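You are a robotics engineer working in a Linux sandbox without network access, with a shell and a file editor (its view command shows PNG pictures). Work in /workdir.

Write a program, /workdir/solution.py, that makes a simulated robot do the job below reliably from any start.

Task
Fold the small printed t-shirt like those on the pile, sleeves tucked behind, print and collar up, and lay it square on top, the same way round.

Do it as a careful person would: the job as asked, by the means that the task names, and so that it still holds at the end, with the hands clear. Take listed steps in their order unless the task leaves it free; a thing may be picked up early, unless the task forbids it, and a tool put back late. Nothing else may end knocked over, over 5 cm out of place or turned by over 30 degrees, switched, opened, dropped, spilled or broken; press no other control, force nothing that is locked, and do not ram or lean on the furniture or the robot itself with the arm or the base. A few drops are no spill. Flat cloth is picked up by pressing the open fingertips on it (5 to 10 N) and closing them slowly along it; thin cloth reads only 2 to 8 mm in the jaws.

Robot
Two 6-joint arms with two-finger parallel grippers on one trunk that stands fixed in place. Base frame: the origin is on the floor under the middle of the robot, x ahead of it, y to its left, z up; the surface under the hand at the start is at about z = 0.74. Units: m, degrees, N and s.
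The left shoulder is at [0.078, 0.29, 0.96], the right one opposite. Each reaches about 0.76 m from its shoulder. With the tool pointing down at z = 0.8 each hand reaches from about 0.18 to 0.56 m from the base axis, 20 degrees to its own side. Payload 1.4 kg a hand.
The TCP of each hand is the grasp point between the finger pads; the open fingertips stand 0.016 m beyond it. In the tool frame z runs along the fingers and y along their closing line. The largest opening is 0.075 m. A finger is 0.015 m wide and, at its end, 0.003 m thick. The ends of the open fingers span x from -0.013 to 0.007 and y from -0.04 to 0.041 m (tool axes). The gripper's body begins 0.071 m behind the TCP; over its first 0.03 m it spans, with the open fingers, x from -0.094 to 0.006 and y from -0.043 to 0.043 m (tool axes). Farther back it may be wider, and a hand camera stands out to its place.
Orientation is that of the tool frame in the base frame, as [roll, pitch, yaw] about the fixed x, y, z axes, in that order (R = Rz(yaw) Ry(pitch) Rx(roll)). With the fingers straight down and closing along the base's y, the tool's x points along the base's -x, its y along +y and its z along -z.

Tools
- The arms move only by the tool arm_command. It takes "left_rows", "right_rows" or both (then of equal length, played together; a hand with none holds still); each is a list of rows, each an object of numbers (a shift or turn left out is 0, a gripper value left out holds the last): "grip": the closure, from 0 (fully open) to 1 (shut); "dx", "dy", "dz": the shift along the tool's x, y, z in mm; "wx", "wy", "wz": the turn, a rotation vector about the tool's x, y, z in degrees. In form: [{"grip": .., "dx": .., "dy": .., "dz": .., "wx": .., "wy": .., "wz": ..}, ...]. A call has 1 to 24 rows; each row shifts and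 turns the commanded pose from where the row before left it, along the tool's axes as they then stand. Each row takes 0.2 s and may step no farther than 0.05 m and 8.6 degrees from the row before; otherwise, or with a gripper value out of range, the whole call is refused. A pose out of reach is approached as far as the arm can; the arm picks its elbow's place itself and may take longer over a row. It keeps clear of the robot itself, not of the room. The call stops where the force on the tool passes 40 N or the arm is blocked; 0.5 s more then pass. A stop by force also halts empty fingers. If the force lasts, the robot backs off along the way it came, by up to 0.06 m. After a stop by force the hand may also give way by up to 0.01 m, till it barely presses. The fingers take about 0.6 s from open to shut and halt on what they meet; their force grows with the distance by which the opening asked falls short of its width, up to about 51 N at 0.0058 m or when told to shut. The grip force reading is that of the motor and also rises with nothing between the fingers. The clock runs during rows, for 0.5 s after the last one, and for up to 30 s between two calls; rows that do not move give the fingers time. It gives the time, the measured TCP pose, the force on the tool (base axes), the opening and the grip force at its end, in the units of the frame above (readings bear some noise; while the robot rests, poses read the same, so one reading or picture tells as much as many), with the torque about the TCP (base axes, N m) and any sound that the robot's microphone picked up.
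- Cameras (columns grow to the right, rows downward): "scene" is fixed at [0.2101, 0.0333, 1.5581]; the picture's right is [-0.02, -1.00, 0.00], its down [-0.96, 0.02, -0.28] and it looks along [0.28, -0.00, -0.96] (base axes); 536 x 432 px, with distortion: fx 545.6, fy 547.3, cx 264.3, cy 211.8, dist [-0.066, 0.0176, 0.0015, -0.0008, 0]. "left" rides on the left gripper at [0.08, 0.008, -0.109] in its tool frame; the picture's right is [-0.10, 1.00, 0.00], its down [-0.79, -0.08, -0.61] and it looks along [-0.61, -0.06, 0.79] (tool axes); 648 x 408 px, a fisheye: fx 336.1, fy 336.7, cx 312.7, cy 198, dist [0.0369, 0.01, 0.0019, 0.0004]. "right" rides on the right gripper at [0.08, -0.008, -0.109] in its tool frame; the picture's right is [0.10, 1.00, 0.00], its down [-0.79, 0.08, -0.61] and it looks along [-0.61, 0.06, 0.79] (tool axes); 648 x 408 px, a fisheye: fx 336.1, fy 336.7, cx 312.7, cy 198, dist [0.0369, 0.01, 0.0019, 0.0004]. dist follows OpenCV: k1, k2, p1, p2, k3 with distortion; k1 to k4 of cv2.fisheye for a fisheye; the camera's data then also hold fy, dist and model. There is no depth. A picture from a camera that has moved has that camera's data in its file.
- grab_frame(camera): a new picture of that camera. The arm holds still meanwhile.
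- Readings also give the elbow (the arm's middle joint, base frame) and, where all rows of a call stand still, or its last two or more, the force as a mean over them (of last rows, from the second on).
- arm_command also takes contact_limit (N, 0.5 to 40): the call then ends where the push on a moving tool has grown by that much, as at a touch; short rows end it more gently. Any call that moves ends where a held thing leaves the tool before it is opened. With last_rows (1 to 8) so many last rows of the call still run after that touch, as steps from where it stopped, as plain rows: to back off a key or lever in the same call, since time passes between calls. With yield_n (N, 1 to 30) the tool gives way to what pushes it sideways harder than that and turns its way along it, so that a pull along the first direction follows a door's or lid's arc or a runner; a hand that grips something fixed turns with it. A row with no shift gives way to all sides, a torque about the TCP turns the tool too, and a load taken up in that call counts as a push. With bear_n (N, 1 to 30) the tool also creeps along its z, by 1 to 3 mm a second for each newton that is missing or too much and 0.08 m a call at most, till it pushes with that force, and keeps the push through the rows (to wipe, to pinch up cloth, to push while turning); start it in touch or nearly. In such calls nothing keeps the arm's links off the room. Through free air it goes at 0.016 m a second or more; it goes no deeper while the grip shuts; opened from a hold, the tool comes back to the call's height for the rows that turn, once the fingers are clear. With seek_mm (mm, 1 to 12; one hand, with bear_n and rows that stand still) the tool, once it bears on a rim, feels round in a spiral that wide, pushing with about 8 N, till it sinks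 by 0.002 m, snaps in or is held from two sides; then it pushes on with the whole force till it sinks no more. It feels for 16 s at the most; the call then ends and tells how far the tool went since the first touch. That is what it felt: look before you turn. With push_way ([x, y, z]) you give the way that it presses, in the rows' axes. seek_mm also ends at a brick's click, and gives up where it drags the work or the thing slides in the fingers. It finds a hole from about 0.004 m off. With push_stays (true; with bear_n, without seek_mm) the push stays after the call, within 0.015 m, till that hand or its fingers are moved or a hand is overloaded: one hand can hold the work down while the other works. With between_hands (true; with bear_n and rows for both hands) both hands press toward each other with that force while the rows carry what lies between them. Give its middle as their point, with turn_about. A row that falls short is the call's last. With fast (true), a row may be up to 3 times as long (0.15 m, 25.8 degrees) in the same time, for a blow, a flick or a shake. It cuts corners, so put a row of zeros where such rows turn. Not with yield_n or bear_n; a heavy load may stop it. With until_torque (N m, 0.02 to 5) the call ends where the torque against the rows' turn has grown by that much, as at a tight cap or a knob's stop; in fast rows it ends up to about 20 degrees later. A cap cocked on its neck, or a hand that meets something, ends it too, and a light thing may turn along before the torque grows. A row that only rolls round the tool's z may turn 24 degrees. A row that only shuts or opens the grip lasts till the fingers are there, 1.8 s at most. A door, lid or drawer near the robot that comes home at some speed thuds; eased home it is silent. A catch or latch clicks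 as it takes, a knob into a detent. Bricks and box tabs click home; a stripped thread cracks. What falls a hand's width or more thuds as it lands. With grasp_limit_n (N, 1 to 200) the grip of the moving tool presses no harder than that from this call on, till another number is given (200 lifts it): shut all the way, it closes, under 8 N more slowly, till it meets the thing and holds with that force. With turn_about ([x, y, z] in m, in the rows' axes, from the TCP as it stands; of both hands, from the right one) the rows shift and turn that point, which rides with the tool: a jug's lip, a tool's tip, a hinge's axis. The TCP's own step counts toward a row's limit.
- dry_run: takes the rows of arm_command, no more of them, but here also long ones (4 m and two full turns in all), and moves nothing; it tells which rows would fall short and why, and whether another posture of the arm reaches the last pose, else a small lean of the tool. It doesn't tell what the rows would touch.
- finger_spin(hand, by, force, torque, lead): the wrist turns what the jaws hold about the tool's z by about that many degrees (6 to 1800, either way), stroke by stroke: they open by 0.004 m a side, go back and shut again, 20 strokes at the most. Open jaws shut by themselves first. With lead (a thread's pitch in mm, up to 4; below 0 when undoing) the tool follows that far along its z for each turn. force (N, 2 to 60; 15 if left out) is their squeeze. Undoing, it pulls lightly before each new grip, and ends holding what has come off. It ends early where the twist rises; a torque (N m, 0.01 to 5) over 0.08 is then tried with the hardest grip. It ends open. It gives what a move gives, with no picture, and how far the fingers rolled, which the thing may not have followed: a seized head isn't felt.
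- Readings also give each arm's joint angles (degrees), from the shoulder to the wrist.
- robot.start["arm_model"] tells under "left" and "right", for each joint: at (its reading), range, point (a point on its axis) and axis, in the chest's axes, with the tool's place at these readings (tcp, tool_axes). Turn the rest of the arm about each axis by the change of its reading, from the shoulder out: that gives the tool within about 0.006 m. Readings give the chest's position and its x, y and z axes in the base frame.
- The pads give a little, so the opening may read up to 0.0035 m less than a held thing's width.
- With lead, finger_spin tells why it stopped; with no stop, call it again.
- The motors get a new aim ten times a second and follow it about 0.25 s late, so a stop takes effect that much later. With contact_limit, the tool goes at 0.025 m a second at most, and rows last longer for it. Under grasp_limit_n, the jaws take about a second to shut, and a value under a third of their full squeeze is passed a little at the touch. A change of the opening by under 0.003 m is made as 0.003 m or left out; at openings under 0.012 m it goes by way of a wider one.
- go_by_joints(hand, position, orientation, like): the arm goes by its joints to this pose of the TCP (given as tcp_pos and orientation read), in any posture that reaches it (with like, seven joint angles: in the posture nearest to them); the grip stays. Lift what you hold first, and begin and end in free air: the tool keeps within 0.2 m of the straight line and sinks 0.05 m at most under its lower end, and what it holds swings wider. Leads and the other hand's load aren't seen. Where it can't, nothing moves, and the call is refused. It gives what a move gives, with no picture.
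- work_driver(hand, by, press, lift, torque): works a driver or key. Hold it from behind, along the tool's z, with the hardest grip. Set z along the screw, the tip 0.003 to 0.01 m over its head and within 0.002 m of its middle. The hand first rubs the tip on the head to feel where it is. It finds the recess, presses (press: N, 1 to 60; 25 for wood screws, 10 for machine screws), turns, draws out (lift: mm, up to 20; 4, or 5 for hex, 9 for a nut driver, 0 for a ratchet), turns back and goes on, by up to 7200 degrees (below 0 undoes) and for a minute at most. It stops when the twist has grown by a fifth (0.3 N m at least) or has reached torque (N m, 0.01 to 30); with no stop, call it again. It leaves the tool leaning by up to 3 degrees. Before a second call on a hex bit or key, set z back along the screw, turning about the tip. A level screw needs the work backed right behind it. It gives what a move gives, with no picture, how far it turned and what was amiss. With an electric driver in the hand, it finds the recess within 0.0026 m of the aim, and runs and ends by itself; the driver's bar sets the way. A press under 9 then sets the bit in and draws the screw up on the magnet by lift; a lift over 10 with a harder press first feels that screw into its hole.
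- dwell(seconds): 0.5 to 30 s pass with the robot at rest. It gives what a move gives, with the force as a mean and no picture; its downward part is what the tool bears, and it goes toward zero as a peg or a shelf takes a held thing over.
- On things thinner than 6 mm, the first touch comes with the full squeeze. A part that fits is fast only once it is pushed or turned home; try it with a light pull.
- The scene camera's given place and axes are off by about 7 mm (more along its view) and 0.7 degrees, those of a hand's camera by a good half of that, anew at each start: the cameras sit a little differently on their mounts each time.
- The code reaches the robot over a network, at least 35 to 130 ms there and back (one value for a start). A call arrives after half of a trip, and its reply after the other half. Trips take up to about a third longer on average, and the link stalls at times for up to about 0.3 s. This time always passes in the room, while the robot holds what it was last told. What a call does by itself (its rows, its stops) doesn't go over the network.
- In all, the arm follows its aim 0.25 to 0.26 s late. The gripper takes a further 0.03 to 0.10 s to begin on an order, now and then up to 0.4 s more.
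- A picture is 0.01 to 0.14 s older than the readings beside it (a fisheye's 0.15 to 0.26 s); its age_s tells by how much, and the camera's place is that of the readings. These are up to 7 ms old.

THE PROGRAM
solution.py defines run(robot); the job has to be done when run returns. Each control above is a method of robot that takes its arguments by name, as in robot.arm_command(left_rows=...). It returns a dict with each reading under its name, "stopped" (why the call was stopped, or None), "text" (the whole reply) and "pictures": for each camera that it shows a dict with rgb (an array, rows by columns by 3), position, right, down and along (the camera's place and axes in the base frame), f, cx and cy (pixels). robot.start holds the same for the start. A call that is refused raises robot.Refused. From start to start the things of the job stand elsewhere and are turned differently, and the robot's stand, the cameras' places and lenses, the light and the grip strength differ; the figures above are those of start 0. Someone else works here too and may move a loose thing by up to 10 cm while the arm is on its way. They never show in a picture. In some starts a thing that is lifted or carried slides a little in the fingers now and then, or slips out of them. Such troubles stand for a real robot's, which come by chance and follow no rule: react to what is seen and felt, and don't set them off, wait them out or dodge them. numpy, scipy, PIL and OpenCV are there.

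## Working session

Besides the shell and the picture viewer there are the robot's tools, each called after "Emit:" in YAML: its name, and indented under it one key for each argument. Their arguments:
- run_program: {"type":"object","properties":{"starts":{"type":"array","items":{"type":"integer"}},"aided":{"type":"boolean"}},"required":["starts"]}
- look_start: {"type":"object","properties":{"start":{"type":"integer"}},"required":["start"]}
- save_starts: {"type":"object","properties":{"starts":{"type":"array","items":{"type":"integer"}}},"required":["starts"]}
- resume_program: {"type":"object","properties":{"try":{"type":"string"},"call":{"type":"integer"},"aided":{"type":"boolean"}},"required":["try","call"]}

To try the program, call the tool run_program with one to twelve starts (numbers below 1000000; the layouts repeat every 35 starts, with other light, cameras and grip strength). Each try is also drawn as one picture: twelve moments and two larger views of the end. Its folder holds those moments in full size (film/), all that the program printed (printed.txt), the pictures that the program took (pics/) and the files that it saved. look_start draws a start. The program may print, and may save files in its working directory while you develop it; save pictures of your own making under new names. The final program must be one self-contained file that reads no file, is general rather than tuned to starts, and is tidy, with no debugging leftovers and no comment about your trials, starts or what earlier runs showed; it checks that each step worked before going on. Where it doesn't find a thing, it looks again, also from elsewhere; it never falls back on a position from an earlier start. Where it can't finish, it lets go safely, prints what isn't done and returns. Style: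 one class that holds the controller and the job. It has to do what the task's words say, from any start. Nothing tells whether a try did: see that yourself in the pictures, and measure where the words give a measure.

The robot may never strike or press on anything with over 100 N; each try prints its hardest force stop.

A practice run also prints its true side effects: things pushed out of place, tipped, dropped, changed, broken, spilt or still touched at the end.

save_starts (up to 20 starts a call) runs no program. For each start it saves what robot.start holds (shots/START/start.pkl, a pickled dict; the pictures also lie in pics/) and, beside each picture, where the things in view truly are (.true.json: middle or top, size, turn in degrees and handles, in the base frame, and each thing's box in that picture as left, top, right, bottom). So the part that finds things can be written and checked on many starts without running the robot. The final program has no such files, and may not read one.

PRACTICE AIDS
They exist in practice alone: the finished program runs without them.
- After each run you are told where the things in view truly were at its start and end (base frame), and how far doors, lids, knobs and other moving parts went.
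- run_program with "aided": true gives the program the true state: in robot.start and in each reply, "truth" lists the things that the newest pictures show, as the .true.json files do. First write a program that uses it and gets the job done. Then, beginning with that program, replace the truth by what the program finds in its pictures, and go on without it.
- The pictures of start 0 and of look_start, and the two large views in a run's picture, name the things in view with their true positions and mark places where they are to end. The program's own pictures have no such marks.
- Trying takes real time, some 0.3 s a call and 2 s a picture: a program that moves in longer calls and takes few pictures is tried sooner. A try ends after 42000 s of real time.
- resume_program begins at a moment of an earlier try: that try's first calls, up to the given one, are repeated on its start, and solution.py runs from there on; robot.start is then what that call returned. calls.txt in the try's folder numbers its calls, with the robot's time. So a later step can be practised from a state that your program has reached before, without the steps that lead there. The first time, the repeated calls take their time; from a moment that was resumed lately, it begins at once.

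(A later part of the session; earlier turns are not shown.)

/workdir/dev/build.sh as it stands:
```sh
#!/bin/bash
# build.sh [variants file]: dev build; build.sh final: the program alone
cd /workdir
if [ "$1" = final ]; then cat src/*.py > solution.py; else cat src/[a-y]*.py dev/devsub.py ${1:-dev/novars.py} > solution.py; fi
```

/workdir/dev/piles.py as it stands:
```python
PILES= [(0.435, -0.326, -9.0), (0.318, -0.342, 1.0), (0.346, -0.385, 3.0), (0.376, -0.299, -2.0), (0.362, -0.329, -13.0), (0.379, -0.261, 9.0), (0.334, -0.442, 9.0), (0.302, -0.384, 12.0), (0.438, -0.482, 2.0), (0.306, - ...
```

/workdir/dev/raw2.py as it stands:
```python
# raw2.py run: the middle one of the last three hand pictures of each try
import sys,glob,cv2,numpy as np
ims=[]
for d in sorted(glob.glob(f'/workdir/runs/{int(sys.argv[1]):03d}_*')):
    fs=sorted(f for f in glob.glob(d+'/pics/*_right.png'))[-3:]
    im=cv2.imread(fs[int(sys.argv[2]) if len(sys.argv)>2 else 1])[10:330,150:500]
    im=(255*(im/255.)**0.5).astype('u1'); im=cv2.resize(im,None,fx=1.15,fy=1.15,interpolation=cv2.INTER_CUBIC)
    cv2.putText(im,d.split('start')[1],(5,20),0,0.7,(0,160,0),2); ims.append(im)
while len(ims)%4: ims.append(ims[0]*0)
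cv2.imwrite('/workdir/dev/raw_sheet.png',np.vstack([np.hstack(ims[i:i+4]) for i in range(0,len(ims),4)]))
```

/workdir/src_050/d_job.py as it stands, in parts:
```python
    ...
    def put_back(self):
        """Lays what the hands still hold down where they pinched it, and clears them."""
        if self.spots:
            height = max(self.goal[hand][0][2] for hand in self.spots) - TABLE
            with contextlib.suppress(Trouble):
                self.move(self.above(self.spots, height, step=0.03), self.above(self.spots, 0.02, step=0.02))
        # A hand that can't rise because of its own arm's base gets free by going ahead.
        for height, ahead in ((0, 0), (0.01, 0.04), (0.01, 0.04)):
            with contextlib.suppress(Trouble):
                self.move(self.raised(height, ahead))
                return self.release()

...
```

```bash
cd /workdir && python3 - <<'E'
p='src/d_job.py'
s=open(p).read()
s=s.replace("        # A hand that can't rise because of its own arm's base gets free by going ahead.\n","        # Hands that can't rise where they are go ahead first, away from their arms' bases.\n")
open(p,'w').write(s)
E
dev/build.sh && python3 dev/fake.py 0 18 2>&1 | tail -8; dev/build.sh final; awk 'length>120' solution.py; python3 -m pyflakes solution.py 2>&1 | head; python3 -c "import solution; print('ok')"; cp solution.py solution_052.py; rm -rf src_052; cp -r src src_052; wc -l solution.py; df -h /workdir | tail -1; ls runs | tail -5
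```

```text
The shirt lies folded on the pile.
The shirt lies folded on the pile.
0 cpu 5 sim 317.5 slide0,60; slide-0,-66
18 cpu 4 sim 255.6 lay_on@120 body-23; release@126 body-12
python3.13: No module named pyflakes
ok
1068 solution.py
/dev/vda        252G  2.8G   79G   4% /
048_start631
048_start632
049_start8
050_start627
051_start8
```

Emit:
run_program:
  starts: [635,636,637,638,639,640,641,642,643,644,645,646]

```text
start 635: the program ran to its end; ended at 217 s after 116 calls; force stops 0; side effects: none; picture: runs/052_start635/film.png
truly, at the start (base frame, m): small printed t-shirt middle [0.455, 0.147, 0.742], its own corners (two of the hem, then the upper outer ends) [[0.23, 0.322, 0.742], [0.217, -0.011, 0.742], [0.56, -0.11, 0.743], [0.579, 0.395, 0.743]], the middle of its top edge [0.658, 0.139, 0.742], 100% lying open; folded printed t-shirt middle [0.379, -0.261, 0.792], turned -81.0 degrees; folded printed t-shirt middle [0.386, -0.262, 0.771], turned -80.0 degrees; folded printed t-shirt middle [0.39, -0.255, 0.75], turned -83.0 degrees
truly, at the end (base frame, m): small printed t-shirt middle [0.369, -0.258, 0.816], its own corners (two of the hem, then the upper outer ends) [[0.433, -0.219, 0.807], [0.468, -0.309, 0.807], [0.414, -0.249, 0.822], [0.406, -0.23, 0.812]], the middle of its top edge [0.481, -0.233, 0.804], 28% lying open; folded printed t-shirt middle [0.379, -0.261, 0.792], turned -81.0 degrees; folded printed t-shirt middle [0.386, -0.262, 0.771], turned -80.0 degrees; folded printed t-shirt middle [0.39, -0.255, 0.75], turned -83.0 degrees; banded t-shirt roll middle [0.472, -0.498, 0.76], turned -89.0 degrees; brown carton left bottom flap middle [0.48, -0.68, 0.748], turned to 0.0 degrees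 (shut 90.0, open 0.0); brown carton front bottom flap middle [0.476, -0.71, 0.742], turned to 0.0 degrees (shut 90.0, open 0.0)
truly, parts that move: brown carton left bottom flap turns from 90 (shut) to 0 (open) degrees: 0 at the start, 0 to 0 on the way, 0 at the end; brown carton front bottom flap turns from 90 (shut) to 0 (open) degrees: 0 at the start, 0 to 0 on the way, 0 at the end; brown carton left wall turns from 90 (shut) to 0 (open) degrees: 2 at the start, 2 to 2 on the way, 2 at the end; brown carton left top flap turns from 90 (shut) to 0 (open) degrees: 0 at the start, 0 to 0 on the way, 0 at the end
The shirt lies folded on the pile.

start 636: the program ran to its end; ended at 303 s after 153 calls; force stops 0; side effects: none; picture: runs/052_start636/film.png
truly, at the start (base frame, m): small printed t-shirt middle [0.481, 0.003, 0.742], its own corners (two of the hem, then the upper outer ends) [[0.251, 0.171, 0.742], [0.248, -0.162, 0.742], [0.594, -0.25, 0.743], [0.598, 0.254, 0.743]], the middle of its top edge [0.684, 0.002, 0.742], 100% lying open; folded printed t-shirt middle [0.334, -0.442, 0.792], turned -81.0 degrees; folded printed t-shirt middle [0.34, -0.443, 0.771], turned -80.0 degrees; folded printed t-shirt middle [0.345, -0.436, 0.75], turned -83.0 degrees
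truly, at the end (base frame, m): small printed t-shirt middle [0.313, -0.44, 0.815], its own corners (two of the hem, then the upper outer ends) [[0.395, -0.412, 0.809], [0.413, -0.48, 0.812], [0.343, -0.413, 0.815], [0.389, -0.458, 0.818]], the middle of its top edge [0.423, -0.434, 0.805], 27% lying open; folded printed t-shirt middle [0.332, -0.441, 0.792], turned -82.0 degrees; folded printed t-shirt middle [0.339, -0.44, 0.771], turned -80.0 degrees; folded printed t-shirt middle [0.343, -0.438, 0.75], turned -81.0 degrees; banded t-shirt roll middle [0.422, -0.648, 0.76], turned -89.0 degrees
truly, parts that move: brown carton left bottom flap turns from 90 (shut) to 0 (open) degrees: 0 at the start, 0 to 0 on the way, 0 at the end; brown carton front bottom flap turns from 90 (shut) to 0 (open) degrees: 0 at the start, 0 to 0 on the way, 0 at the end; brown carton left wall turns from 90 (shut) to 0 (open) degrees: 2 at the start, 2 to 2 on the way, 2 at the end; brown carton left top flap turns from 90 (shut) to 0 (open) degrees: 0 at the start, 0 to 0 on the way, 0 at the end; brown carton front top flap turns from 90 (shut) to 0 (open) degrees: 0 at the start, 0 to 0 on the way, 0 at the end
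The shirt lies folded on the pile.

start 637: the program ran to its end; ended at 200 s after 111 calls; force stops 0; side effects: none; picture: runs/052_start637/film.png
truly, at the start (base frame, m): small printed t-shirt middle [0.469, 0.03, 0.742], its own corners (two of the hem, then the upper outer ends) [[0.229, 0.185, 0.742], [0.246, -0.148, 0.742], [0.596, -0.216, 0.743], [0.571, 0.288, 0.743]], the middle of its top edge [0.672, 0.041, 0.742], 100% lying open; folded printed t-shirt middle [0.302, -0.384, 0.792], turned -78.0 degrees; folded printed t-shirt middle [0.309, -0.386, 0.771], turned -77.0 degrees; folded printed t-shirt middle [0.313, -0.378, 0.75], turned -79.0 degrees
truly, at the end (base frame, m): small printed t-shirt middle [0.296, -0.381, 0.816], its own corners (two of the hem, then the upper outer ends) [[0.376, -0.348, 0.814], [0.383, -0.43, 0.809], [0.34, -0.406, 0.809], [0.357, -0.354, 0.806]], the middle of its top edge [0.402, -0.355, 0.804], 28% lying open; folded printed t-shirt middle [0.302, -0.384, 0.792], turned -78.0 degrees; folded printed t-shirt middle [0.309, -0.386, 0.771], turned -77.0 degrees; folded printed t-shirt middle [0.313, -0.378, 0.75], turned -79.0 degrees; banded t-shirt roll middle [0.422, -0.598, 0.76], turned -89.0 degrees
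truly, parts that move: brown carton left bottom flap turns from 90 (shut) to 0 (open) degrees: 0 at the start, 0 to 0 on the way, 0 at the end; brown carton front bottom flap turns from 90 (shut) to 0 (open) degrees: 0 at the start, 0 to 0 on the way, 0 at the end; brown carton left wall turns from 90 (shut) to 0 (open) degrees: 2 at the start, 2 to 2 on the way, 2 at the end
The shirt lies folded on the pile.

start 638: the program ran to its end; ended at 306 s after 160 calls; force stops 0; side effects: none; picture: runs/052_start638/film.png
truly, at the start (base frame, m): small printed t-shirt middle [0.445, -0.07, 0.742], its own corners (two of the hem, then the upper outer ends) [[0.204, 0.082, 0.742], [0.225, -0.25, 0.742], [0.575, -0.314, 0.743], [0.544, 0.189, 0.743]], the middle of its top edge [0.648, -0.057, 0.742], 100% lying open; folded printed t-shirt middle [0.438, -0.482, 0.792], turned -88.0 degrees; folded printed t-shirt middle [0.445, -0.487, 0.771], turned -87.0 degrees; folded printed t-shirt middle [0.448, -0.483, 0.75], turned -90.0 degrees
truly, at the end (base frame, m): small printed t-shirt middle [0.441, -0.482, 0.815], its own corners (two of the hem, then the upper outer ends) [[0.52, -0.434, 0.809], [0.518, -0.5, 0.81], [0.495, -0.473, 0.809], [0.48, -0.487, 0.816]], the middle of its top edge [0.56, -0.469, 0.804], 29% lying open; folded printed t-shirt middle [0.445, -0.482, 0.792], turned -87.0 degrees; folded printed t-shirt middle [0.451, -0.48, 0.771], turned -86.0 degrees; folded printed t-shirt middle [0.455, -0.48, 0.75], turned -86.0 degrees; banded t-shirt roll middle [0.422, -0.698, 0.76], turned -89.0 degrees
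truly, parts that move: brown carton left bottom flap turns from 90 (shut) to 0 (open) degrees: 0 at the start, 0 to 0 on the way, 0 at the end; brown carton left wall turns from 90 (shut) to 0 (open) degrees: 2 at the start, 2 to 2 on the way, 2 at the end; brown carton front bottom flap turns from 90 (shut) to 0 (open) degrees: 0 at the start, 0 to 0 on the way, 0 at the end; brown carton left top flap turns from 90 (shut) to 0 (open) degrees: 0 at the start, 0 to 0 on the way, 0 at the end; brown carton front top flap turns from 90 (shut) to 0 (open) degrees: 0 at the start, 0 to 0 on the way, 0 at the end
The shirt lies folded on the pile.

start 639: the program ran to its end; ended at 193 s after 106 calls; force stops 0; side effects: none; picture: runs/052_start639/film.png
truly, at the start (base frame, m): small printed t-shirt middle [0.441, 0.107, 0.742], its own corners (two of the hem, then the upper outer ends) [[0.22, 0.287, 0.742], [0.2, -0.046, 0.742], [0.541, -0.152, 0.743], [0.57, 0.352, 0.743]], the middle of its top edge [0.644, 0.095, 0.742], 100% lying open; folded printed t-shirt middle [0.306, -0.301, 0.792], turned -87.0 degrees; folded printed t-shirt middle [0.313, -0.304, 0.771], turned -85.0 degrees; folded printed t-shirt middle [0.318, -0.3, 0.75], turned -88.0 degrees
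truly, at the end (base frame, m): small printed t-shirt middle [0.292, -0.302, 0.815], its own corners (two of the hem, then the upper outer ends) [[0.385, -0.271, 0.806], [0.376, -0.358, 0.81], [0.32, -0.266, 0.813], [0.355, -0.296, 0.81]], the middle of its top edge [0.406, -0.286, 0.804], 28% lying open; folded printed t-shirt middle [0.306, -0.301, 0.792], turned -87.0 degrees; folded printed t-shirt middle [0.313, -0.304, 0.771], turned -85.0 degrees; folded printed t-shirt middle [0.318, -0.3, 0.75], turned -88.0 degrees; banded t-shirt roll middle [0.422, -0.548, 0.76], turned -89.0 degrees; brown carton left bottom flap middle [0.43, -0.73, 0.748], turned to 0.0 degrees (shut 90.0, open 0.0)
truly, parts that move: brown carton left bottom flap turns from 90 (shut) to 0 (open) degrees: 0 at the start, 0 to 0 on the way, 0 at the end; brown carton left wall turns from 90 (shut) to 0 (open) degrees: 2 at the start, 2 to 2 on the way, 2 at the end
The shirt lies folded on the pile.

start 640: the program ran to its end; ended at 309 s after 157 calls; force stops 0; side effects: none; picture: runs/052_start640/film.png
truly, at the start (base frame, m): small printed t-shirt middle [0.488, -0.069, 0.742], its own corners (two of the hem, then the upper outer ends) [[0.28, 0.127, 0.742], [0.237, -0.204, 0.742], [0.569, -0.334, 0.743], [0.634, 0.166, 0.743]], the middle of its top edge [0.689, -0.095, 0.742], 100% lying open; folded printed t-shirt middle [0.35, -0.481, 0.792], turned -94.0 degrees; folded printed t-shirt middle [0.354, -0.49, 0.771], turned -93.0 degrees; folded printed t-shirt middle [0.359, -0.487, 0.75], turned -96.0 degrees
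truly, at the end (base frame, m): small printed t-shirt middle [0.338, -0.483, 0.817], its own corners (two of the hem, then the upper outer ends) [[0.445, -0.44, 0.811], [0.38, -0.505, 0.807], [0.397, -0.471, 0.818], [0.375, -0.469, 0.821]], the middle of its top edge [0.453, -0.485, 0.804], 28% lying open; folded printed t-shirt middle [0.352, -0.484, 0.792], turned -96.0 degrees; folded printed t-shirt middle [0.355, -0.49, 0.771], turned -96.0 degrees; folded printed t-shirt middle [0.358, -0.489, 0.75], turned -96.0 degrees; banded t-shirt roll middle [0.472, -0.698, 0.76], turned -89.0 degrees
truly, parts that move: brown carton left bottom flap turns from 90 (shut) to 0 (open) degrees: 0 at the start, 0 to 0 on the way, 0 at the end; brown carton front bottom flap turns from 90 (shut) to 0 (open) degrees: 0 at the start, 0 to 0 on the way, 0 at the end; brown carton left wall turns from 90 (shut) to 0 (open) degrees: 2 at the start, 2 to 2 on the way, 2 at the end; brown carton left top flap turns from 90 (shut) to 0 (open) degrees: 0 at the start, 0 to 0 on the way, 0 at the end
The shirt lies folded on the pile.

start 641: the program ran to its end; ended at 267 s after 139 calls; force stops 0; side effects: none; picture: runs/052_start641/film.png
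truly, at the start (base frame, m): small printed t-shirt middle [0.451, -0.037, 0.742], its own corners (two of the hem, then the upper outer ends) [[0.232, 0.145, 0.742], [0.209, -0.187, 0.742], [0.548, -0.297, 0.743], [0.583, 0.206, 0.743]], the middle of its top edge [0.653, -0.052, 0.742], 100% lying open; folded printed t-shirt middle [0.34, -0.43, 0.792], turned -92.0 degrees; folded printed t-shirt middle [0.343, -0.438, 0.771], turned -91.0 degrees; folded printed t-shirt middle [0.349, -0.434, 0.75], turned -94.0 degrees
truly, at the end (base frame, m): small printed t-shirt middle [0.326, -0.44, 0.817], its own corners (two of the hem, then the upper outer ends) [[0.387, -0.408, 0.81], [0.396, -0.461, 0.813], [0.383, -0.398, 0.824], [0.38, -0.474, 0.819]], the middle of its top edge [0.443, -0.447, 0.804], 28% lying open; folded printed t-shirt middle [0.343, -0.439, 0.792], turned -94.0 degrees; folded printed t-shirt middle [0.347, -0.443, 0.771], turned -92.0 degrees; folded printed t-shirt middle [0.351, -0.444, 0.75], turned -93.0 degrees; banded t-shirt roll middle [0.422, -0.648, 0.76], turned -89.0 degrees
truly, parts that move: brown carton left bottom flap turns from 90 (shut) to 0 (open) degrees: 0 at the start, 0 to 0 on the way, 0 at the end; brown carton front bottom flap turns from 90 (shut) to 0 (open) degrees: 0 at the start, 0 to 0 on the way, 0 at the end; brown carton left wall turns from 90 (shut) to 0 (open) degrees: 2 at the start, 2 to 2 on the way, 2 at the end; brown carton left top flap turns from 90 (shut) to 0 (open) degrees: 0 at the start, 0 to 0 on the way, 0 at the end; brown carton front top flap turns from 90 (shut) to 0 (open) degrees: 0 at the start, 0 to 0 on the way, 0 at the end
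The shirt lies folded on the pile.

start 642: the program ran to its end; ended at 307 s after 154 calls; force stops 0; side effects: none; picture: runs/052_start642/film.png
truly, at the start (base frame, m): small printed t-shirt middle [0.424, 0.01, 0.742], its own corners (two of the hem, then the upper outer ends) [[0.201, 0.187, 0.742], [0.185, -0.145, 0.742], [0.526, -0.248, 0.743], [0.551, 0.256, 0.743]], the middle of its top edge [0.627, 0.0, 0.742], 100% lying open; folded printed t-shirt middle [0.345, -0.372, 0.792], turned -77.0 degrees; folded printed t-shirt middle [0.351, -0.374, 0.771], turned -76.0 degrees; folded printed t-shirt middle [0.356, -0.366, 0.75], turned -79.0 degrees
truly, at the end (base frame, m): small printed t-shirt middle [0.326, -0.377, 0.815], its own corners (two of the hem, then the upper outer ends) [[0.404, -0.349, 0.807], [0.415, -0.404, 0.809], [0.369, -0.38, 0.812], [0.408, -0.358, 0.806]], the middle of its top edge [0.442, -0.362, 0.804], 29% lying open; folded printed t-shirt middle [0.345, -0.372, 0.792], turned -77.0 degrees; folded printed t-shirt middle [0.351, -0.374, 0.771], turned -76.0 degrees; folded printed t-shirt middle [0.356, -0.366, 0.75], turned -79.0 degrees; banded t-shirt roll middle [0.422, -0.598, 0.76], turned -89.0 degrees
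truly, parts that move: brown carton left bottom flap turns from 90 (shut) to 0 (open) degrees: 0 at the start, 0 to 0 on the way, 0 at the end; brown carton left wall turns from 90 (shut) to 0 (open) degrees: 2 at the start, 2 to 2 on the way, 2 at the end; brown carton front bottom flap turns from 90 (shut) to 0 (open) degrees: 0 at the start, 0 to 0 on the way, 0 at the end
The shirt lies folded on the pile.

start 643: the program ran to its end; ended at 243 s after 130 calls; force stops 0; side effects: none; picture: runs/052_start643/film.png
truly, at the start (base frame, m): small printed t-shirt middle [0.478, 0.087, 0.742], its own corners (two of the hem, then the upper outer ends) [[0.239, 0.243, 0.742], [0.254, -0.089, 0.742], [0.604, -0.159, 0.743], [0.581, 0.345, 0.743]], the middle of its top edge [0.681, 0.097, 0.742], 100% lying open; folded printed t-shirt middle [0.378, -0.337, 0.792], turned -80.0 degrees; folded printed t-shirt middle [0.384, -0.338, 0.771], turned -78.0 degrees; folded printed t-shirt middle [0.389, -0.33, 0.75], turned -81.0 degrees
truly, at the end (base frame, m): small printed t-shirt middle [0.365, -0.339, 0.816], its own corners (two of the hem, then the upper outer ends) [[0.436, -0.275, 0.804], [0.455, -0.377, 0.804], [0.409, -0.345, 0.819], [0.435, -0.324, 0.807]], the middle of its top edge [0.474, -0.317, 0.804], 29% lying open; folded printed t-shirt middle [0.378, -0.337, 0.792], turned -80.0 degrees; folded printed t-shirt middle [0.384, -0.338, 0.771], turned -78.0 degrees; folded printed t-shirt middle [0.389, -0.33, 0.75], turned -81.0 degrees; banded t-shirt roll middle [0.472, -0.548, 0.76], turned -89.0 degrees
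truly, parts that move: brown carton left bottom flap turns from 90 (shut) to 0 (open) degrees: 0 at the start, 0 to 0 on the way, 0 at the end; brown carton left wall turns from 90 (shut) to 0 (open) degrees: 2 at the start, 2 to 2 on the way, 2 at the end; brown carton front bottom flap turns from 90 (shut) to 0 (open) degrees: 0 at the start, 0 to 0 on the way, 0 at the end; brown carton left top flap turns from 90 (shut) to 0 (open) degrees: 0 at the start, 0 to 0 on the way, 0 at the end
The shirt lies folded on the pile.

start 644: the program ran to its end; ended at 329 s after 167 calls; force stops 0; side effects: none; picture: runs/052_start644/film.png
truly, at the start (base frame, m): small printed t-shirt middle [0.53, -0.073, 0.742], its own corners (two of the hem, then the upper outer ends) [[0.309, 0.107, 0.742], [0.289, -0.226, 0.742], [0.63, -0.332, 0.743], [0.659, 0.172, 0.743]], the middle of its top edge [0.733, -0.085, 0.742], 100% lying open; folded printed t-shirt middle [0.423, -0.48, 0.792], turned -86.0 degrees; folded printed t-shirt middle [0.43, -0.483, 0.771], turned -85.0 degrees; folded printed t-shirt middle [0.435, -0.478, 0.75], turned -87.0 degrees
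truly, at the end (base frame, m): small printed t-shirt middle [0.416, -0.481, 0.815], its own corners (two of the hem, then the upper outer ends) [[0.494, -0.437, 0.809], [0.507, -0.515, 0.806], [0.473, -0.445, 0.821], [0.457, -0.486, 0.822]], the middle of its top edge [0.533, -0.466, 0.805], 28% lying open; folded printed t-shirt middle [0.424, -0.479, 0.792], turned -85.0 degrees; folded printed t-shirt middle [0.431, -0.475, 0.771], turned -85.0 degrees; folded printed t-shirt middle [0.434, -0.474, 0.75], turned -85.0 degrees; banded t-shirt roll middle [0.472, -0.698, 0.76], turned -89.0 degrees
truly, parts that move: brown carton left bottom flap turns from 90 (shut) to 0 (open) degrees: 0 at the start, 0 to 0 on the way, 0 at the end; brown carton left wall turns from 90 (shut) to 0 (open) degrees: 2 at the start, 2 to 2 on the way, 2 at the end; brown carton front bottom flap turns from 90 (shut) to 0 (open) degrees: 0 at the start, 0 to 0 on the way, 0 at the end; brown carton left top flap turns from 90 (shut) to 0 (open) degrees: 0 at the start, 0 to 0 on the way, 0 at the end; brown carton front top flap turns from 90 (shut) to 0 (open) degrees: 0 at the start, 0 to 0 on the way, 0 at the end
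The shirt lies folded on the pile.

start 645: the program ran to its end; ended at 225 s after 111 calls; force stops 0; side effects: none; picture: runs/052_start645/film.png
truly, at the start (base frame, m): small printed t-shirt middle [0.479, 0.006, 0.742], its own corners (two of the hem, then the upper outer ends) [[0.255, 0.182, 0.742], [0.241, -0.151, 0.742], [0.583, -0.251, 0.743], [0.604, 0.253, 0.743]], the middle of its top edge [0.682, -0.002, 0.742], 100% lying open; folded printed t-shirt middle [0.308, -0.38, 0.792], turned -95.0 degrees; folded printed t-shirt middle [0.311, -0.391, 0.771], turned -94.0 degrees; folded printed t-shirt middle [0.317, -0.387, 0.75], turned -97.0 degrees
truly, at the end (base frame, m): small printed t-shirt middle [0.296, -0.382, 0.816], its own corners (two of the hem, then the upper outer ends) [[0.376, -0.371, 0.807], [0.39, -0.457, 0.809], [0.329, -0.397, 0.827], [0.333, -0.376, 0.807]], the middle of its top edge [0.407, -0.386, 0.804], 27% lying open; folded printed t-shirt middle [0.308, -0.38, 0.792], turned -95.0 degrees; folded printed t-shirt middle [0.311, -0.391, 0.771], turned -94.0 degrees; folded printed t-shirt middle [0.317, -0.387, 0.75], turned -97.0 degrees; banded t-shirt roll middle [0.422, -0.598, 0.76], turned -89.0 degrees
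truly, parts that move: brown carton left bottom flap turns from 90 (shut) to 0 (open) degrees: 0 at the start, 0 to 0 on the way, 0 at the end; brown carton front bottom flap turns from 90 (shut) to 0 (open) degrees: 0 at the start, 0 to 0 on the way, 0 at the end; brown carton left wall turns from 90 (shut) to 0 (open) degrees: 2 at the start, 2 to 2 on the way, 2 at the end
The shirt lies folded on the pile.

start 646: the program ran to its end; ended at 268 s after 146 calls; force stops 0; side effects: none; picture: runs/052_start646/film.png
truly, at the start (base frame, m): small printed t-shirt middle [0.503, 0.041, 0.742], its own corners (two of the hem, then the upper outer ends) [[0.263, 0.196, 0.742], [0.28, -0.137, 0.742], [0.63, -0.205, 0.743], [0.605, 0.299, 0.743]], the middle of its top edge [0.706, 0.052, 0.742], 100% lying open; folded printed t-shirt middle [0.351, -0.365, 0.792], turned -99.0 degrees; folded printed t-shirt middle [0.353, -0.378, 0.771], turned -98.0 degrees; folded printed t-shirt middle [0.359, -0.374, 0.75], turned -101.0 degrees
truly, at the end (base frame, m): small printed t-shirt middle [0.341, -0.357, 0.816], its own corners (two of the hem, then the upper outer ends) [[0.425, -0.36, 0.804], [0.414, -0.43, 0.807], [0.354, -0.365, 0.813], [0.393, -0.364, 0.807]], the middle of its top edge [0.45, -0.385, 0.804], 28% lying open; folded printed t-shirt middle [0.355, -0.364, 0.792], turned -102.0 degrees; folded printed t-shirt middle [0.356, -0.376, 0.771], turned -99.0 degrees; folded printed t-shirt middle [0.361, -0.377, 0.75], turned -101.0 degrees; banded t-shirt roll middle [0.422, -0.598, 0.76], turned -89.0 degrees
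truly, parts that move: brown carton left bottom flap turns from 90 (shut) to 0 (open) degrees: 0 at the start, 0 to 0 on the way, 0 at the end; brown carton front bottom flap turns from 90 (shut) to 0 (open) degrees: 0 at the start, 0 to 0 on the way, 0 at the end; brown carton left wall turns from 90 (shut) to 0 (open) degrees: 2 at the start, 2 to 2 on the way, 2 at the end; brown carton left top flap turns from 90 (shut) to 0 (open) degrees: 0 at the start, 0 to 0 on the way, 0 at the end; brown carton front top flap turns from 90 (shut) to 0 (open) degrees: 0 at the start, 0 to 0 on the way, 0 at the end
The shirt lies folded on the pile.
```

```bash
cd /workdir && cmp solution.py solution_052.py && ls runs | tail -13 && ls runs/052_start635 && cat dev/rp3.py && cat dev/lk.py && tail -3 dev/ends.txt
```

```text
051_start8
052_start635
052_start636
052_start637
052_start638
052_start639
052_start640
052_start641
052_start642
052_start643
052_start644
052_start645
052_start646
calls.txt
film
film.png
pics
printed.txt
solution.py
# rp3.py runs: replays final-build tries (source dir in SRC) and pickles each look at the top
import os
SRC=os.environ.get('SRC','src_041')
exec(open('/workdir/dev/replay.py').read().split("if __name__")[0].replace("exec(open('/workdir/dev/vw.py').read())","exec(open('/workdir/dev/vw.py').read().replace('/src/','/%s/'))"%SRC))
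del Re.straighten
def one(a):
    n,d=a; r=Rob(n,d); c=r.c=Re(r); L=[]; vo=c.views_of; P=[]
    def views_of(p,t):
        P.clear()
        for x in vo(p,t): P.append(c.corrected(x)); yield x
    c.views_of=views_of; lt=c.look_at_top; pt=c.press_top
    def look():
        m,p=lt(); L.append(dict(mark=m,pts=p,pile=c.pile.copy(),top=c.top,pics=[{k:v for k,v in x.items() if k!='smooth'} for x in P],stroke=None)); return m,p
    def press(spots,o,f,stroke=(0,0)):
        spots=list(spots); L[-1]['stroke']=(spots[0],stroke); return pt(spots,o,f,stroke)
    c.look_at_top,c.press_top=look,press
    try: c.run()
    except Exception as e: print(n,repr(e))
    pickle.dump(L,open(f'/tmp/looks/{n}.pkl','wb')); return n,len(L)
if __name__=='__main__':
    import multiprocessing as mp
    os.makedirs('/tmp/looks',exist_ok=True)
    with mp.Pool(2) as p:
        for x in p.imap(one,[t for run in sys.argv[1:] for t in tries(run) if t[0]!=631]): print(x,flush=True)
# lk.py mode starts: table and top views of the replayed looks
exec(open('/workdir/dev/vw.py').read())
ims=[]; mode=sys.argv[1]
for n in map(int,sys.argv[2:]):
    try: L=pickle.load(open(f'/tmp/looks/{n}.pkl','rb'))
    except Exception: continue
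    if not L: continue
    k=max([i for i,l in enumerate(L) if l['stroke'] is not None],default=len(L)-2)+1; L=L[:k+1]; row=[]; txt=[]
    for l in L:
        F=l['pile']; col=local(F,place(l['mark'],*COLLAR))[1]; u,v=local(F,l['pts']).T; a=v[np.abs(u-0.065)<0.022]; st=l['stroke'][1][1] if l['stroke'] else 0
        t='c%d L%d R%d t%d s%d'%(1000*col,1000*a.max(),-1000*a.min(),l['mark'][2]-F[2],1000*st); txt.append('%-24s'%t)
        W=[]
        for p in l['pics']:
            p['smooth']=cv2.GaussianBlur(p['rgb'].astype('f4'),(0,0),0.6); W.append(tv(p,F,l['top']+0.016,np.arange(0.15,-0.135,-0.001),np.arange(0.13,-0.13,-0.001)))
        m=W[2]
        for o in W[1],W[0]: m=np.where(np.isnan(m),o,m)
        o=show(m,f'{n} '+t); cv2.rectangle(o,(130-94,150-114),(130+94,150+114),(0,200,0),1); row.append(o)
    print(n,'|'.join(txt))
    ims+=[row[0],row[-1]] if mode=='ends' else [row[0]] if mode=='first' else [row[-1]] if mode=='last' else (row+[row[0]*0]*6)[:6]
grid(ims,6)
43 632 0.346 -0.385 -87  0.346 -0.385 -87  0.329 -0.387 0.815  0.441 -0.4 0.804
43 633 0.376 -0.299 -92  0.376 -0.299 -92  0.372 -0.298 0.815  0.486 -0.306 0.804
43 634 0.362 -0.329 -103  0.362 -0.329 -103  0.36 -0.329 0.815  0.472 -0.365 0.803
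```

Emit:
save_starts:
  starts: [635,636,637,638,639,640,641,642,643,644,645,646]

```text
shots/635: start.pkl, pics/000_scene.true.json, pics/000_right.true.json, pics/000_left.true.json
shots/636: start.pkl, pics/000_scene.true.json, pics/000_right.true.json, pics/000_left.true.json
shots/637: start.pkl, pics/000_scene.true.json, pics/000_right.true.json, pics/000_left.true.json
shots/638: start.pkl, pics/000_scene.true.json, pics/000_right.true.json, pics/000_left.true.json
shots/639: start.pkl, pics/000_scene.true.json, pics/000_right.true.json, pics/000_left.true.json
shots/640: start.pkl, pics/000_scene.true.json, pics/000_right.true.json, pics/000_left.true.json
shots/641: start.pkl, pics/000_scene.true.json, pics/000_right.true.json, pics/000_left.true.json
shots/642: start.pkl, pics/000_scene.true.json, pics/000_right.true.json, pics/000_left.true.json
shots/643: start.pkl, pics/000_scene.true.json, pics/000_right.true.json, pics/000_left.true.json
shots/644: start.pkl, pics/000_scene.true.json, pics/000_right.true.json, pics/000_left.true.json
shots/645: start.pkl, pics/000_scene.true.json, pics/000_right.true.json, pics/000_left.true.json
shots/646: start.pkl, pics/000_scene.true.json, pics/000_right.true.json, pics/000_left.true.json
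```

```bash
cd /workdir && SRC=src python3 dev/rp3.py 52 2>&1 | tail -15; python3 dev/lk.py last $(seq 635 646); ls -la dev/*.png | tail -20; grep -n "def grid" -A8 dev/vw.py
```

```text
(644, 6)
(645, 2)
(646, 4)
The shirt lies folded on the pile.
The shirt lies folded on the pile.
The shirt lies folded on the pile.
The shirt lies folded on the pile.
The shirt lies folded on the pile.
The shirt lies folded on the pile.
The shirt lies folded on the pile.
The shirt lies folded on the pile.
The shirt lies folded on the pile.
The shirt lies folded on the pile.
The shirt lies folded on the pile.
The shirt lies folded on the pile.
635 c19 L98 R74 t1 s-28     |c3 L90 R81 t-1 s0       |c2 L89 R83 t-3 s0       
636 c0 L89 R89 t-8 s29      |c1 L89 R89 t-7 s0       |c2 L91 R91 t-8 s0       
637 c0 L90 R82 t-6 s0       |c2 L92 R84 t-5 s0       
638 c-2 L84 R93 t-4 s34     |c14 L92 R85 t1 s-19     |c8 L88 R92 t1 s0        |c8 L90 R92 t0 s0        
639 c3 L90 R91 t-6 s0       |c1 L91 R93 t-8 s0       
640 c12 L92 R83 t2 s-18     |c9 L87 R89 t2 s0        |c6 L89 R89 t-1 s0       
641 c-3 L90 R83 t-3 s0      |c-6 L90 R85 t-5 s0      
642 c-16 L90 R95 t-11 s19   |c-14 L92 R94 t-10 s16   |c-14 L92 R95 t-10 s16   |c-14 L92 R94 t-10 s16   |c-14 L93 R95 t-10 s0    |c-13 L93 R94 t-10 s0    
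643 c15 L94 R86 t-2 s-19    |c0 L91 R98 t-6 s0       |c0 L93 R100 t-5 s0      
644 c2 L83 R85 t-4 s-30     |c-7 L79 R100 t-5 s20    |c5 L87 R97 t-1 s0       |c5 L87 R97 t-1 s0       
645 c3 L84 R92 t-6 s0       |c4 L83 R92 t-4 s0       
646 c-2 L96 R79 t-5 s0      |c-10 L91 R89 t-9 s0     
-rw-r--r-- 1 agent agent 3789750 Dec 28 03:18 dev/m_a.png
-rw-r--r-- 1 agent agent 3835339 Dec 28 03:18 dev/m_b.png
-rw-r--r-- 1 agent agent 3495530 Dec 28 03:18 dev/m_c.png
-rw-r--r-- 1 agent agent 2195815 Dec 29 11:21 dev/raw_sheet.png
-rw-r--r-- 1 agent agent 3674862 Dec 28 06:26 dev/s1.png
-rw-r--r-- 1 agent agent 3646176 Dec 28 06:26 dev/s2.png
-rw-r--r-- 1 agent agent 1013338 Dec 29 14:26 dev/sheet.png
-rw-r--r-- 1 agent agent 2172378 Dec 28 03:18 dev/t_right_a.png
-rw-r--r-- 1 agent agent 2213511 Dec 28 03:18 dev/t_right_b.png
-rw-r--r-- 1 agent agent 2025790 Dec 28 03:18 dev/t_right_c.png
-rw-r--r-- 1 agent agent 1659962 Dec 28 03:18 dev/t_scene_a.png
-rw-r--r-- 1 agent agent 1648498 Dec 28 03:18 dev/t_scene_b.png
-rw-r--r-- 1 agent agent 1681284 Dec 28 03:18 dev/t_scene_c.png
23:def grid(ims,cols,f='/workdir/dev/sheet.png'):
24-    h=max(i.shape[0] for i in ims); w=max(i.shape[1] for i in ims); ims=[np.pad(i,((0,h-i.shape[0]),(0,w-i.shape[1]),(0,0))) for i in ims]
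25-    while len(ims)%cols: ims.append(ims[0]*0)
26-    cv2.imwrite(f,np.vstack([np.hstack(ims[i:i+cols]) for i in range(0,len(ims),cols)]))
27-class Stub:
28-    def __init__(s,n): s.start=pickle.load(open(f'/workdir/shots/{n%35}/start.pkl','rb'))
```

View /workdir/dev/sheet.png

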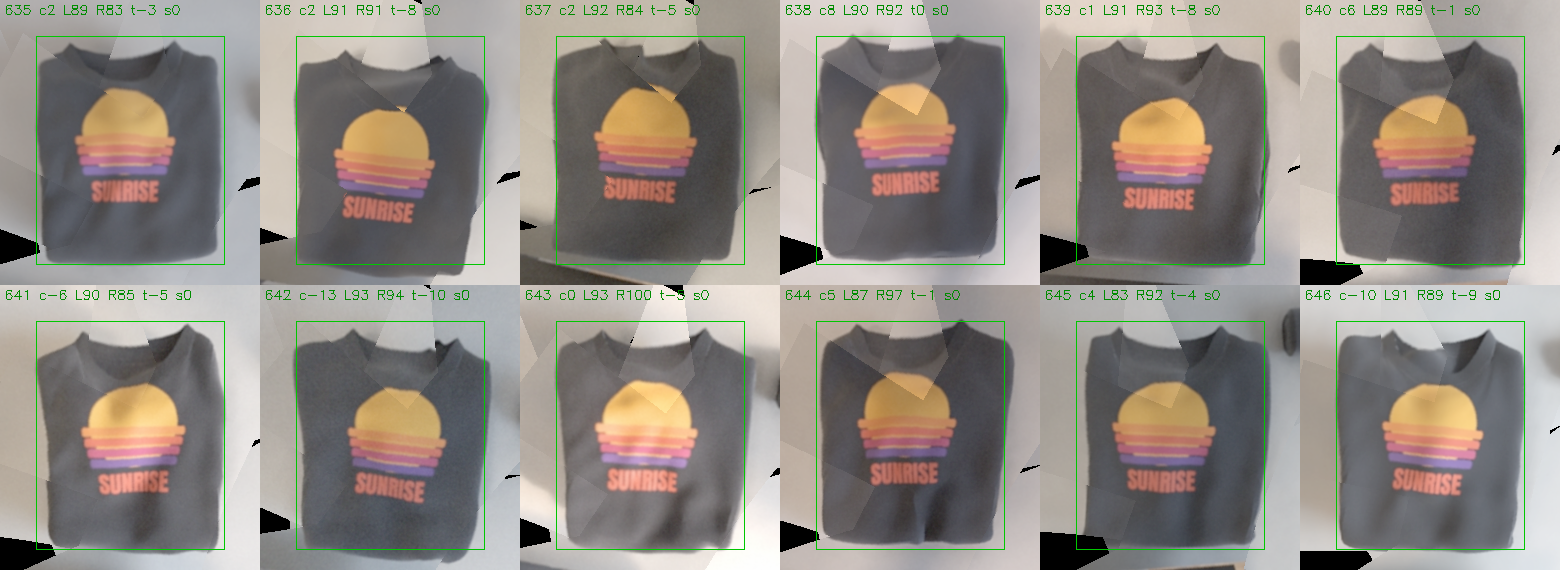

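```bash
cd /workdir && python3 dev/raw2.py 52 1; cat dev/fin2.py | head -40
```

```text
# fin.py run: measures the packets of a final-build run from its last three hand pictures
exec(open('/workdir/dev/vw.py').read())
def load(f):
    p=json.load(open(f)); p.update({k:np.array(p[k],float) for k in('position','right','down','along')})
    p['rgb']=cv2.imread(f[:-4]+'png')[...,::-1].copy(); p['smooth']=cv2.GaussianBlur(p['rgb'].astype('f4'),(0,0),0.9); p['name']='scene'; return p
ims=[]
for row in np.loadtxt('/workdir/dev/ends.txt'):
    if str(int(row[0])) not in sys.argv[1].split(','): continue
    n=int(row[1]); d=f'/workdir/runs/{int(row[0]):03d}_start{n}'; F0,F=row[2:5]+[0,0,90],row[5:8]+[0,0,90]
    fs=sorted(f for f in glob.glob(d+'/pics/*_right.json') if '/000_' not in f); P=[load(f) for f in fs]
    us,vs=np.arange(0.165,-0.165,-0.001),np.arange(0.155,-0.155,-0.001); T=[]; ok=[]
    for p in P[-3:]:
        ref=min([q for q in P[7:13] if nearest_print(top_view(q,0.802),F0)],key=lambda q:np.linalg.norm(q['position']-p['position'])+0.2*np.linalg.norm(q['right']-p['right']))
        s=ShirtFolder(Stub(n)); s.doubt[SCENE,SCENE]=np.diag([0.008]*3+[0.06]*3)**2
        m=nearest_print(top_view(ref,0.802),F0)
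        a,b=np.r_[m[0][:2],0.802]-ref['position'],np.r_[F0[:2],0.802]-ref['position']
        s.errors[3:6]=np.cross(a/np.linalg.norm(a),b/np.linalg.norm(b))
        s.expect(F0,0.7915,[0.001,0.001,0.4,0.001]); ok.append(s.align(ref,FOLDED_HALF,thick=True))
        T.append((s.corrected(p)))
    V=[tv(p,F,0.815,us,vs) for p in T]
    Q=[v*GREY/np.nanpercentile(v[np.isfinite(v[...,0])],90,axis=0) for v in V]
    light=np.fmax.reduce(Q).max(-1); core=np.zeros(light.shape,bool); core[100:230,100:210]=1
    lev=np.percentile(light[core&np.isfinite(light)],15); m=ndimage.binary_fill_holes(ndimage.binary_opening(light<0.8*lev+0.19*GREY,iterations=2)|core|(np.nan_to_num(Q[2].max(-1)-Q[2].min(-1))>60)); m&=ndimage.binary_dilation(ndimage.binary_opening(m,np.ones((61,61))),np.ones((31,31)))
    lab,_=ndimage.label(m); m=lab==lab[165,155]; i,j=np.nonzero(m); u,v=1000*us[i],1000*vs[j]
    wid=[np.ptp(v[np.abs(u-k)<3]) for k in(-85,-40,0,40,70)]
    print(n,ok,'u %d..%d v %d..%d'%(u.min(),u.max(),v.min(),v.max()),'size %d x %d'%(np.ptp(u),np.ptp(v)),'widths',np.round(wid),'true middle',(1000*local(F,row[8:11])).round(),'neck',(1000*local(F,row[11:14])).round(),'pile moved %d'%(1000*np.linalg.norm(F[:2]-F0[:2])))
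    t=V[2].copy()
    for o in V[1],V[0]: t=np.where(np.isnan(t),o,t)
    o=show(t,str(n)); cv2.rectangle(o,(155-94,165-114),(155+94,165+114),(0,200,0),1); o[m&~ndimage.binary_erosion(m)]=(255,120,0)
    x,y=(1000*local(F,row[11:14])).astype(int); cv2.circle(o,(int(155-y),int(165-x)),3,(0,0,255),-1); ims.append(o)
grid(ims,4)
```

View /workdir/dev/raw_sheet.png

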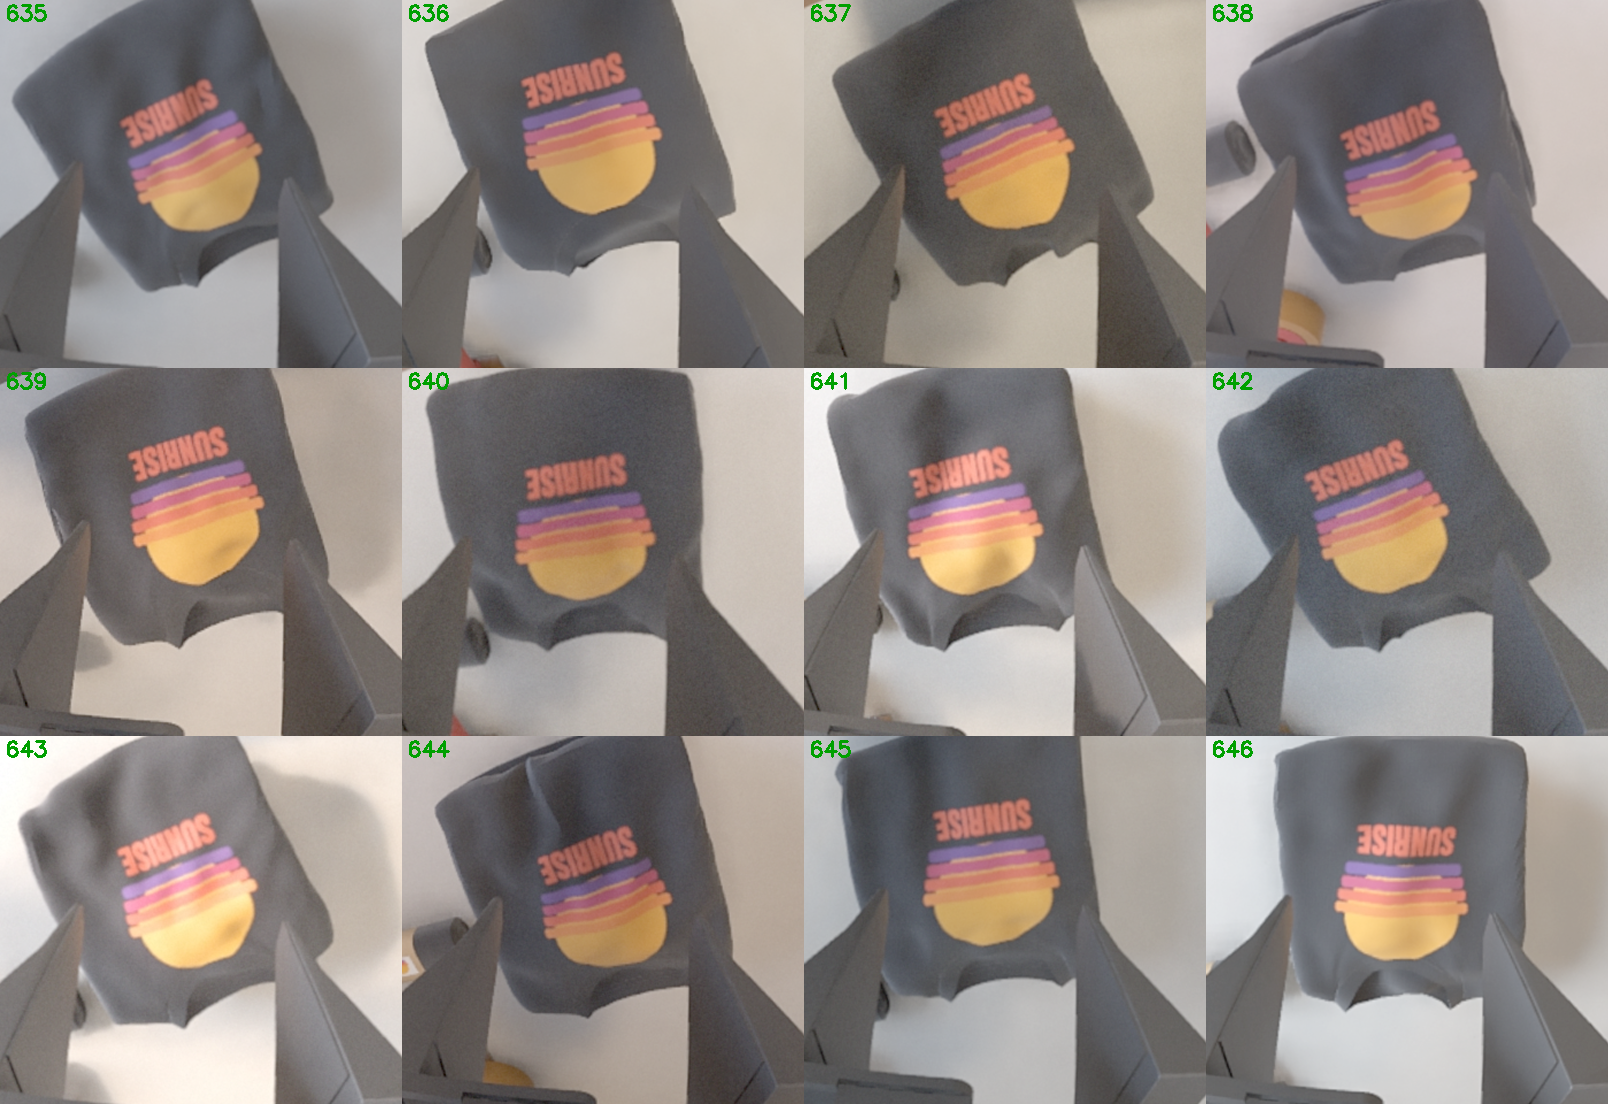

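```bash
cd /workdir && cat >> dev/ends.txt <<'E'
52 635 0.379 -0.261 -81  0.379 -0.261 -81  0.369 -0.258 0.816  0.481 -0.233 0.804
52 636 0.334 -0.442 -81  0.332 -0.441 -82  0.313 -0.44 0.815  0.423 -0.434 0.805
52 637 0.302 -0.384 -78  0.302 -0.384 -78  0.296 -0.381 0.816  0.402 -0.355 0.804
52 638 0.438 -0.482 -88  0.445 -0.482 -87  0.441 -0.482 0.815  0.56 -0.469 0.804
52 639 0.306 -0.301 -87  0.306 -0.301 -87  0.292 -0.302 0.815  0.406 -0.286 0.804
52 640 0.35 -0.481 -94  0.352 -0.484 -96  0.338 -0.483 0.817  0.453 -0.485 0.804
52 641 0.34 -0.43 -92  0.343 -0.439 -94  0.326 -0.44 0.817  0.443 -0.447 0.804
52 642 0.345 -0.372 -77  0.345 -0.372 -77  0.326 -0.377 0.815  0.442 -0.362 0.804
52 643 0.378 -0.337 -80  0.378 -0.337 -80  0.365 -0.339 0.816  0.474 -0.317 0.804
52 644 0.423 -0.48 -86  0.424 -0.479 -85  0.416 -0.481 0.815  0.533 -0.466 0.805
52 645 0.308 -0.38 -95  0.308 -0.38 -95  0.296 -0.382 0.816  0.407 -0.386 0.804
52 646 0.351 -0.365 -99  0.355 -0.364 -102  0.341 -0.357 0.816  0.45 -0.385 0.804
E
python3 dev/fin2.py 52
```

```text
635 [True, True, True] u -112..107 v -86..95 size 220 x 182 widths [174. 173. 178. 179. 177.] true middle [-9.  5.] neck [105.  12.] pile moved 0
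636 [True, True, True] u -126..101 v -94..97 size 228 x 192 widths [176. 177. 180. 189. 180.] true middle [-19.   4.] neck [91. -6.] pile moved 2
637 [True, True, True] u -110..110 v -87..94 size 221 x 182 widths [167. 174. 180. 174. 153.] true middle [-5.  4.] neck [104.   8.] pile moved 0
638 [True, True, True] u -111..111 v -91..92 size 223 x 184 widths [177. 172. 177. 183. 182.] true middle [-4.  0.] neck [116.   7.] pile moved 7
639 [True, True, True] u -128..108 v -95..98 size 237 x 194 widths [176. 177. 182. 190. 187.] true middle [-14.  -0.] neck [101.  10.] pile moved 0
640 [True, True, True] u -121..106 v -96..91 size 228 x 188 widths [178. 185. 183. 181. 177.] true middle [-14.  -0.] neck [101.  10.] pile moved 3
641 [True, True, True] u -120..106 v -89..96 size 227 x 186 widths [170. 172. 175. 183. 178.] true middle [-17.  -2.] neck [100.  -1.] pile moved 9
642 [True, True, True] u -128..103 v -96..97 size 232 x 194 widths [174. 171. 182. 191. 191.] true middle [-20.  -1.] neck [ 97. -12.] pile moved 0
643 [True, True, True] u -121..103 v -101..97 size 225 x 199 widths [168. 177. 184. 195. 198.] true middle [-13.   0.] neck [98.  3.] pile moved 0
644 [True, True, True] u -109..111 v -98..91 size 221 x 190 widths [173. 179. 183. 186. 185.] true middle [-8. -1.] neck [110.   3.] pile moved 1
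645 [True, True, True] u -116..105 v -97..85 size 222 x 183 widths [167. 174. 179. 182. 178.] true middle [-12.  -3.] neck [99.  3.] pile moved 0
646 [True, True, True] u -116..106 v -90..96 size 223 x 187 widths [172. 174. 181. 187. 187.] true middle [-15.   4.] neck [97. -1.] pile moved 4
```

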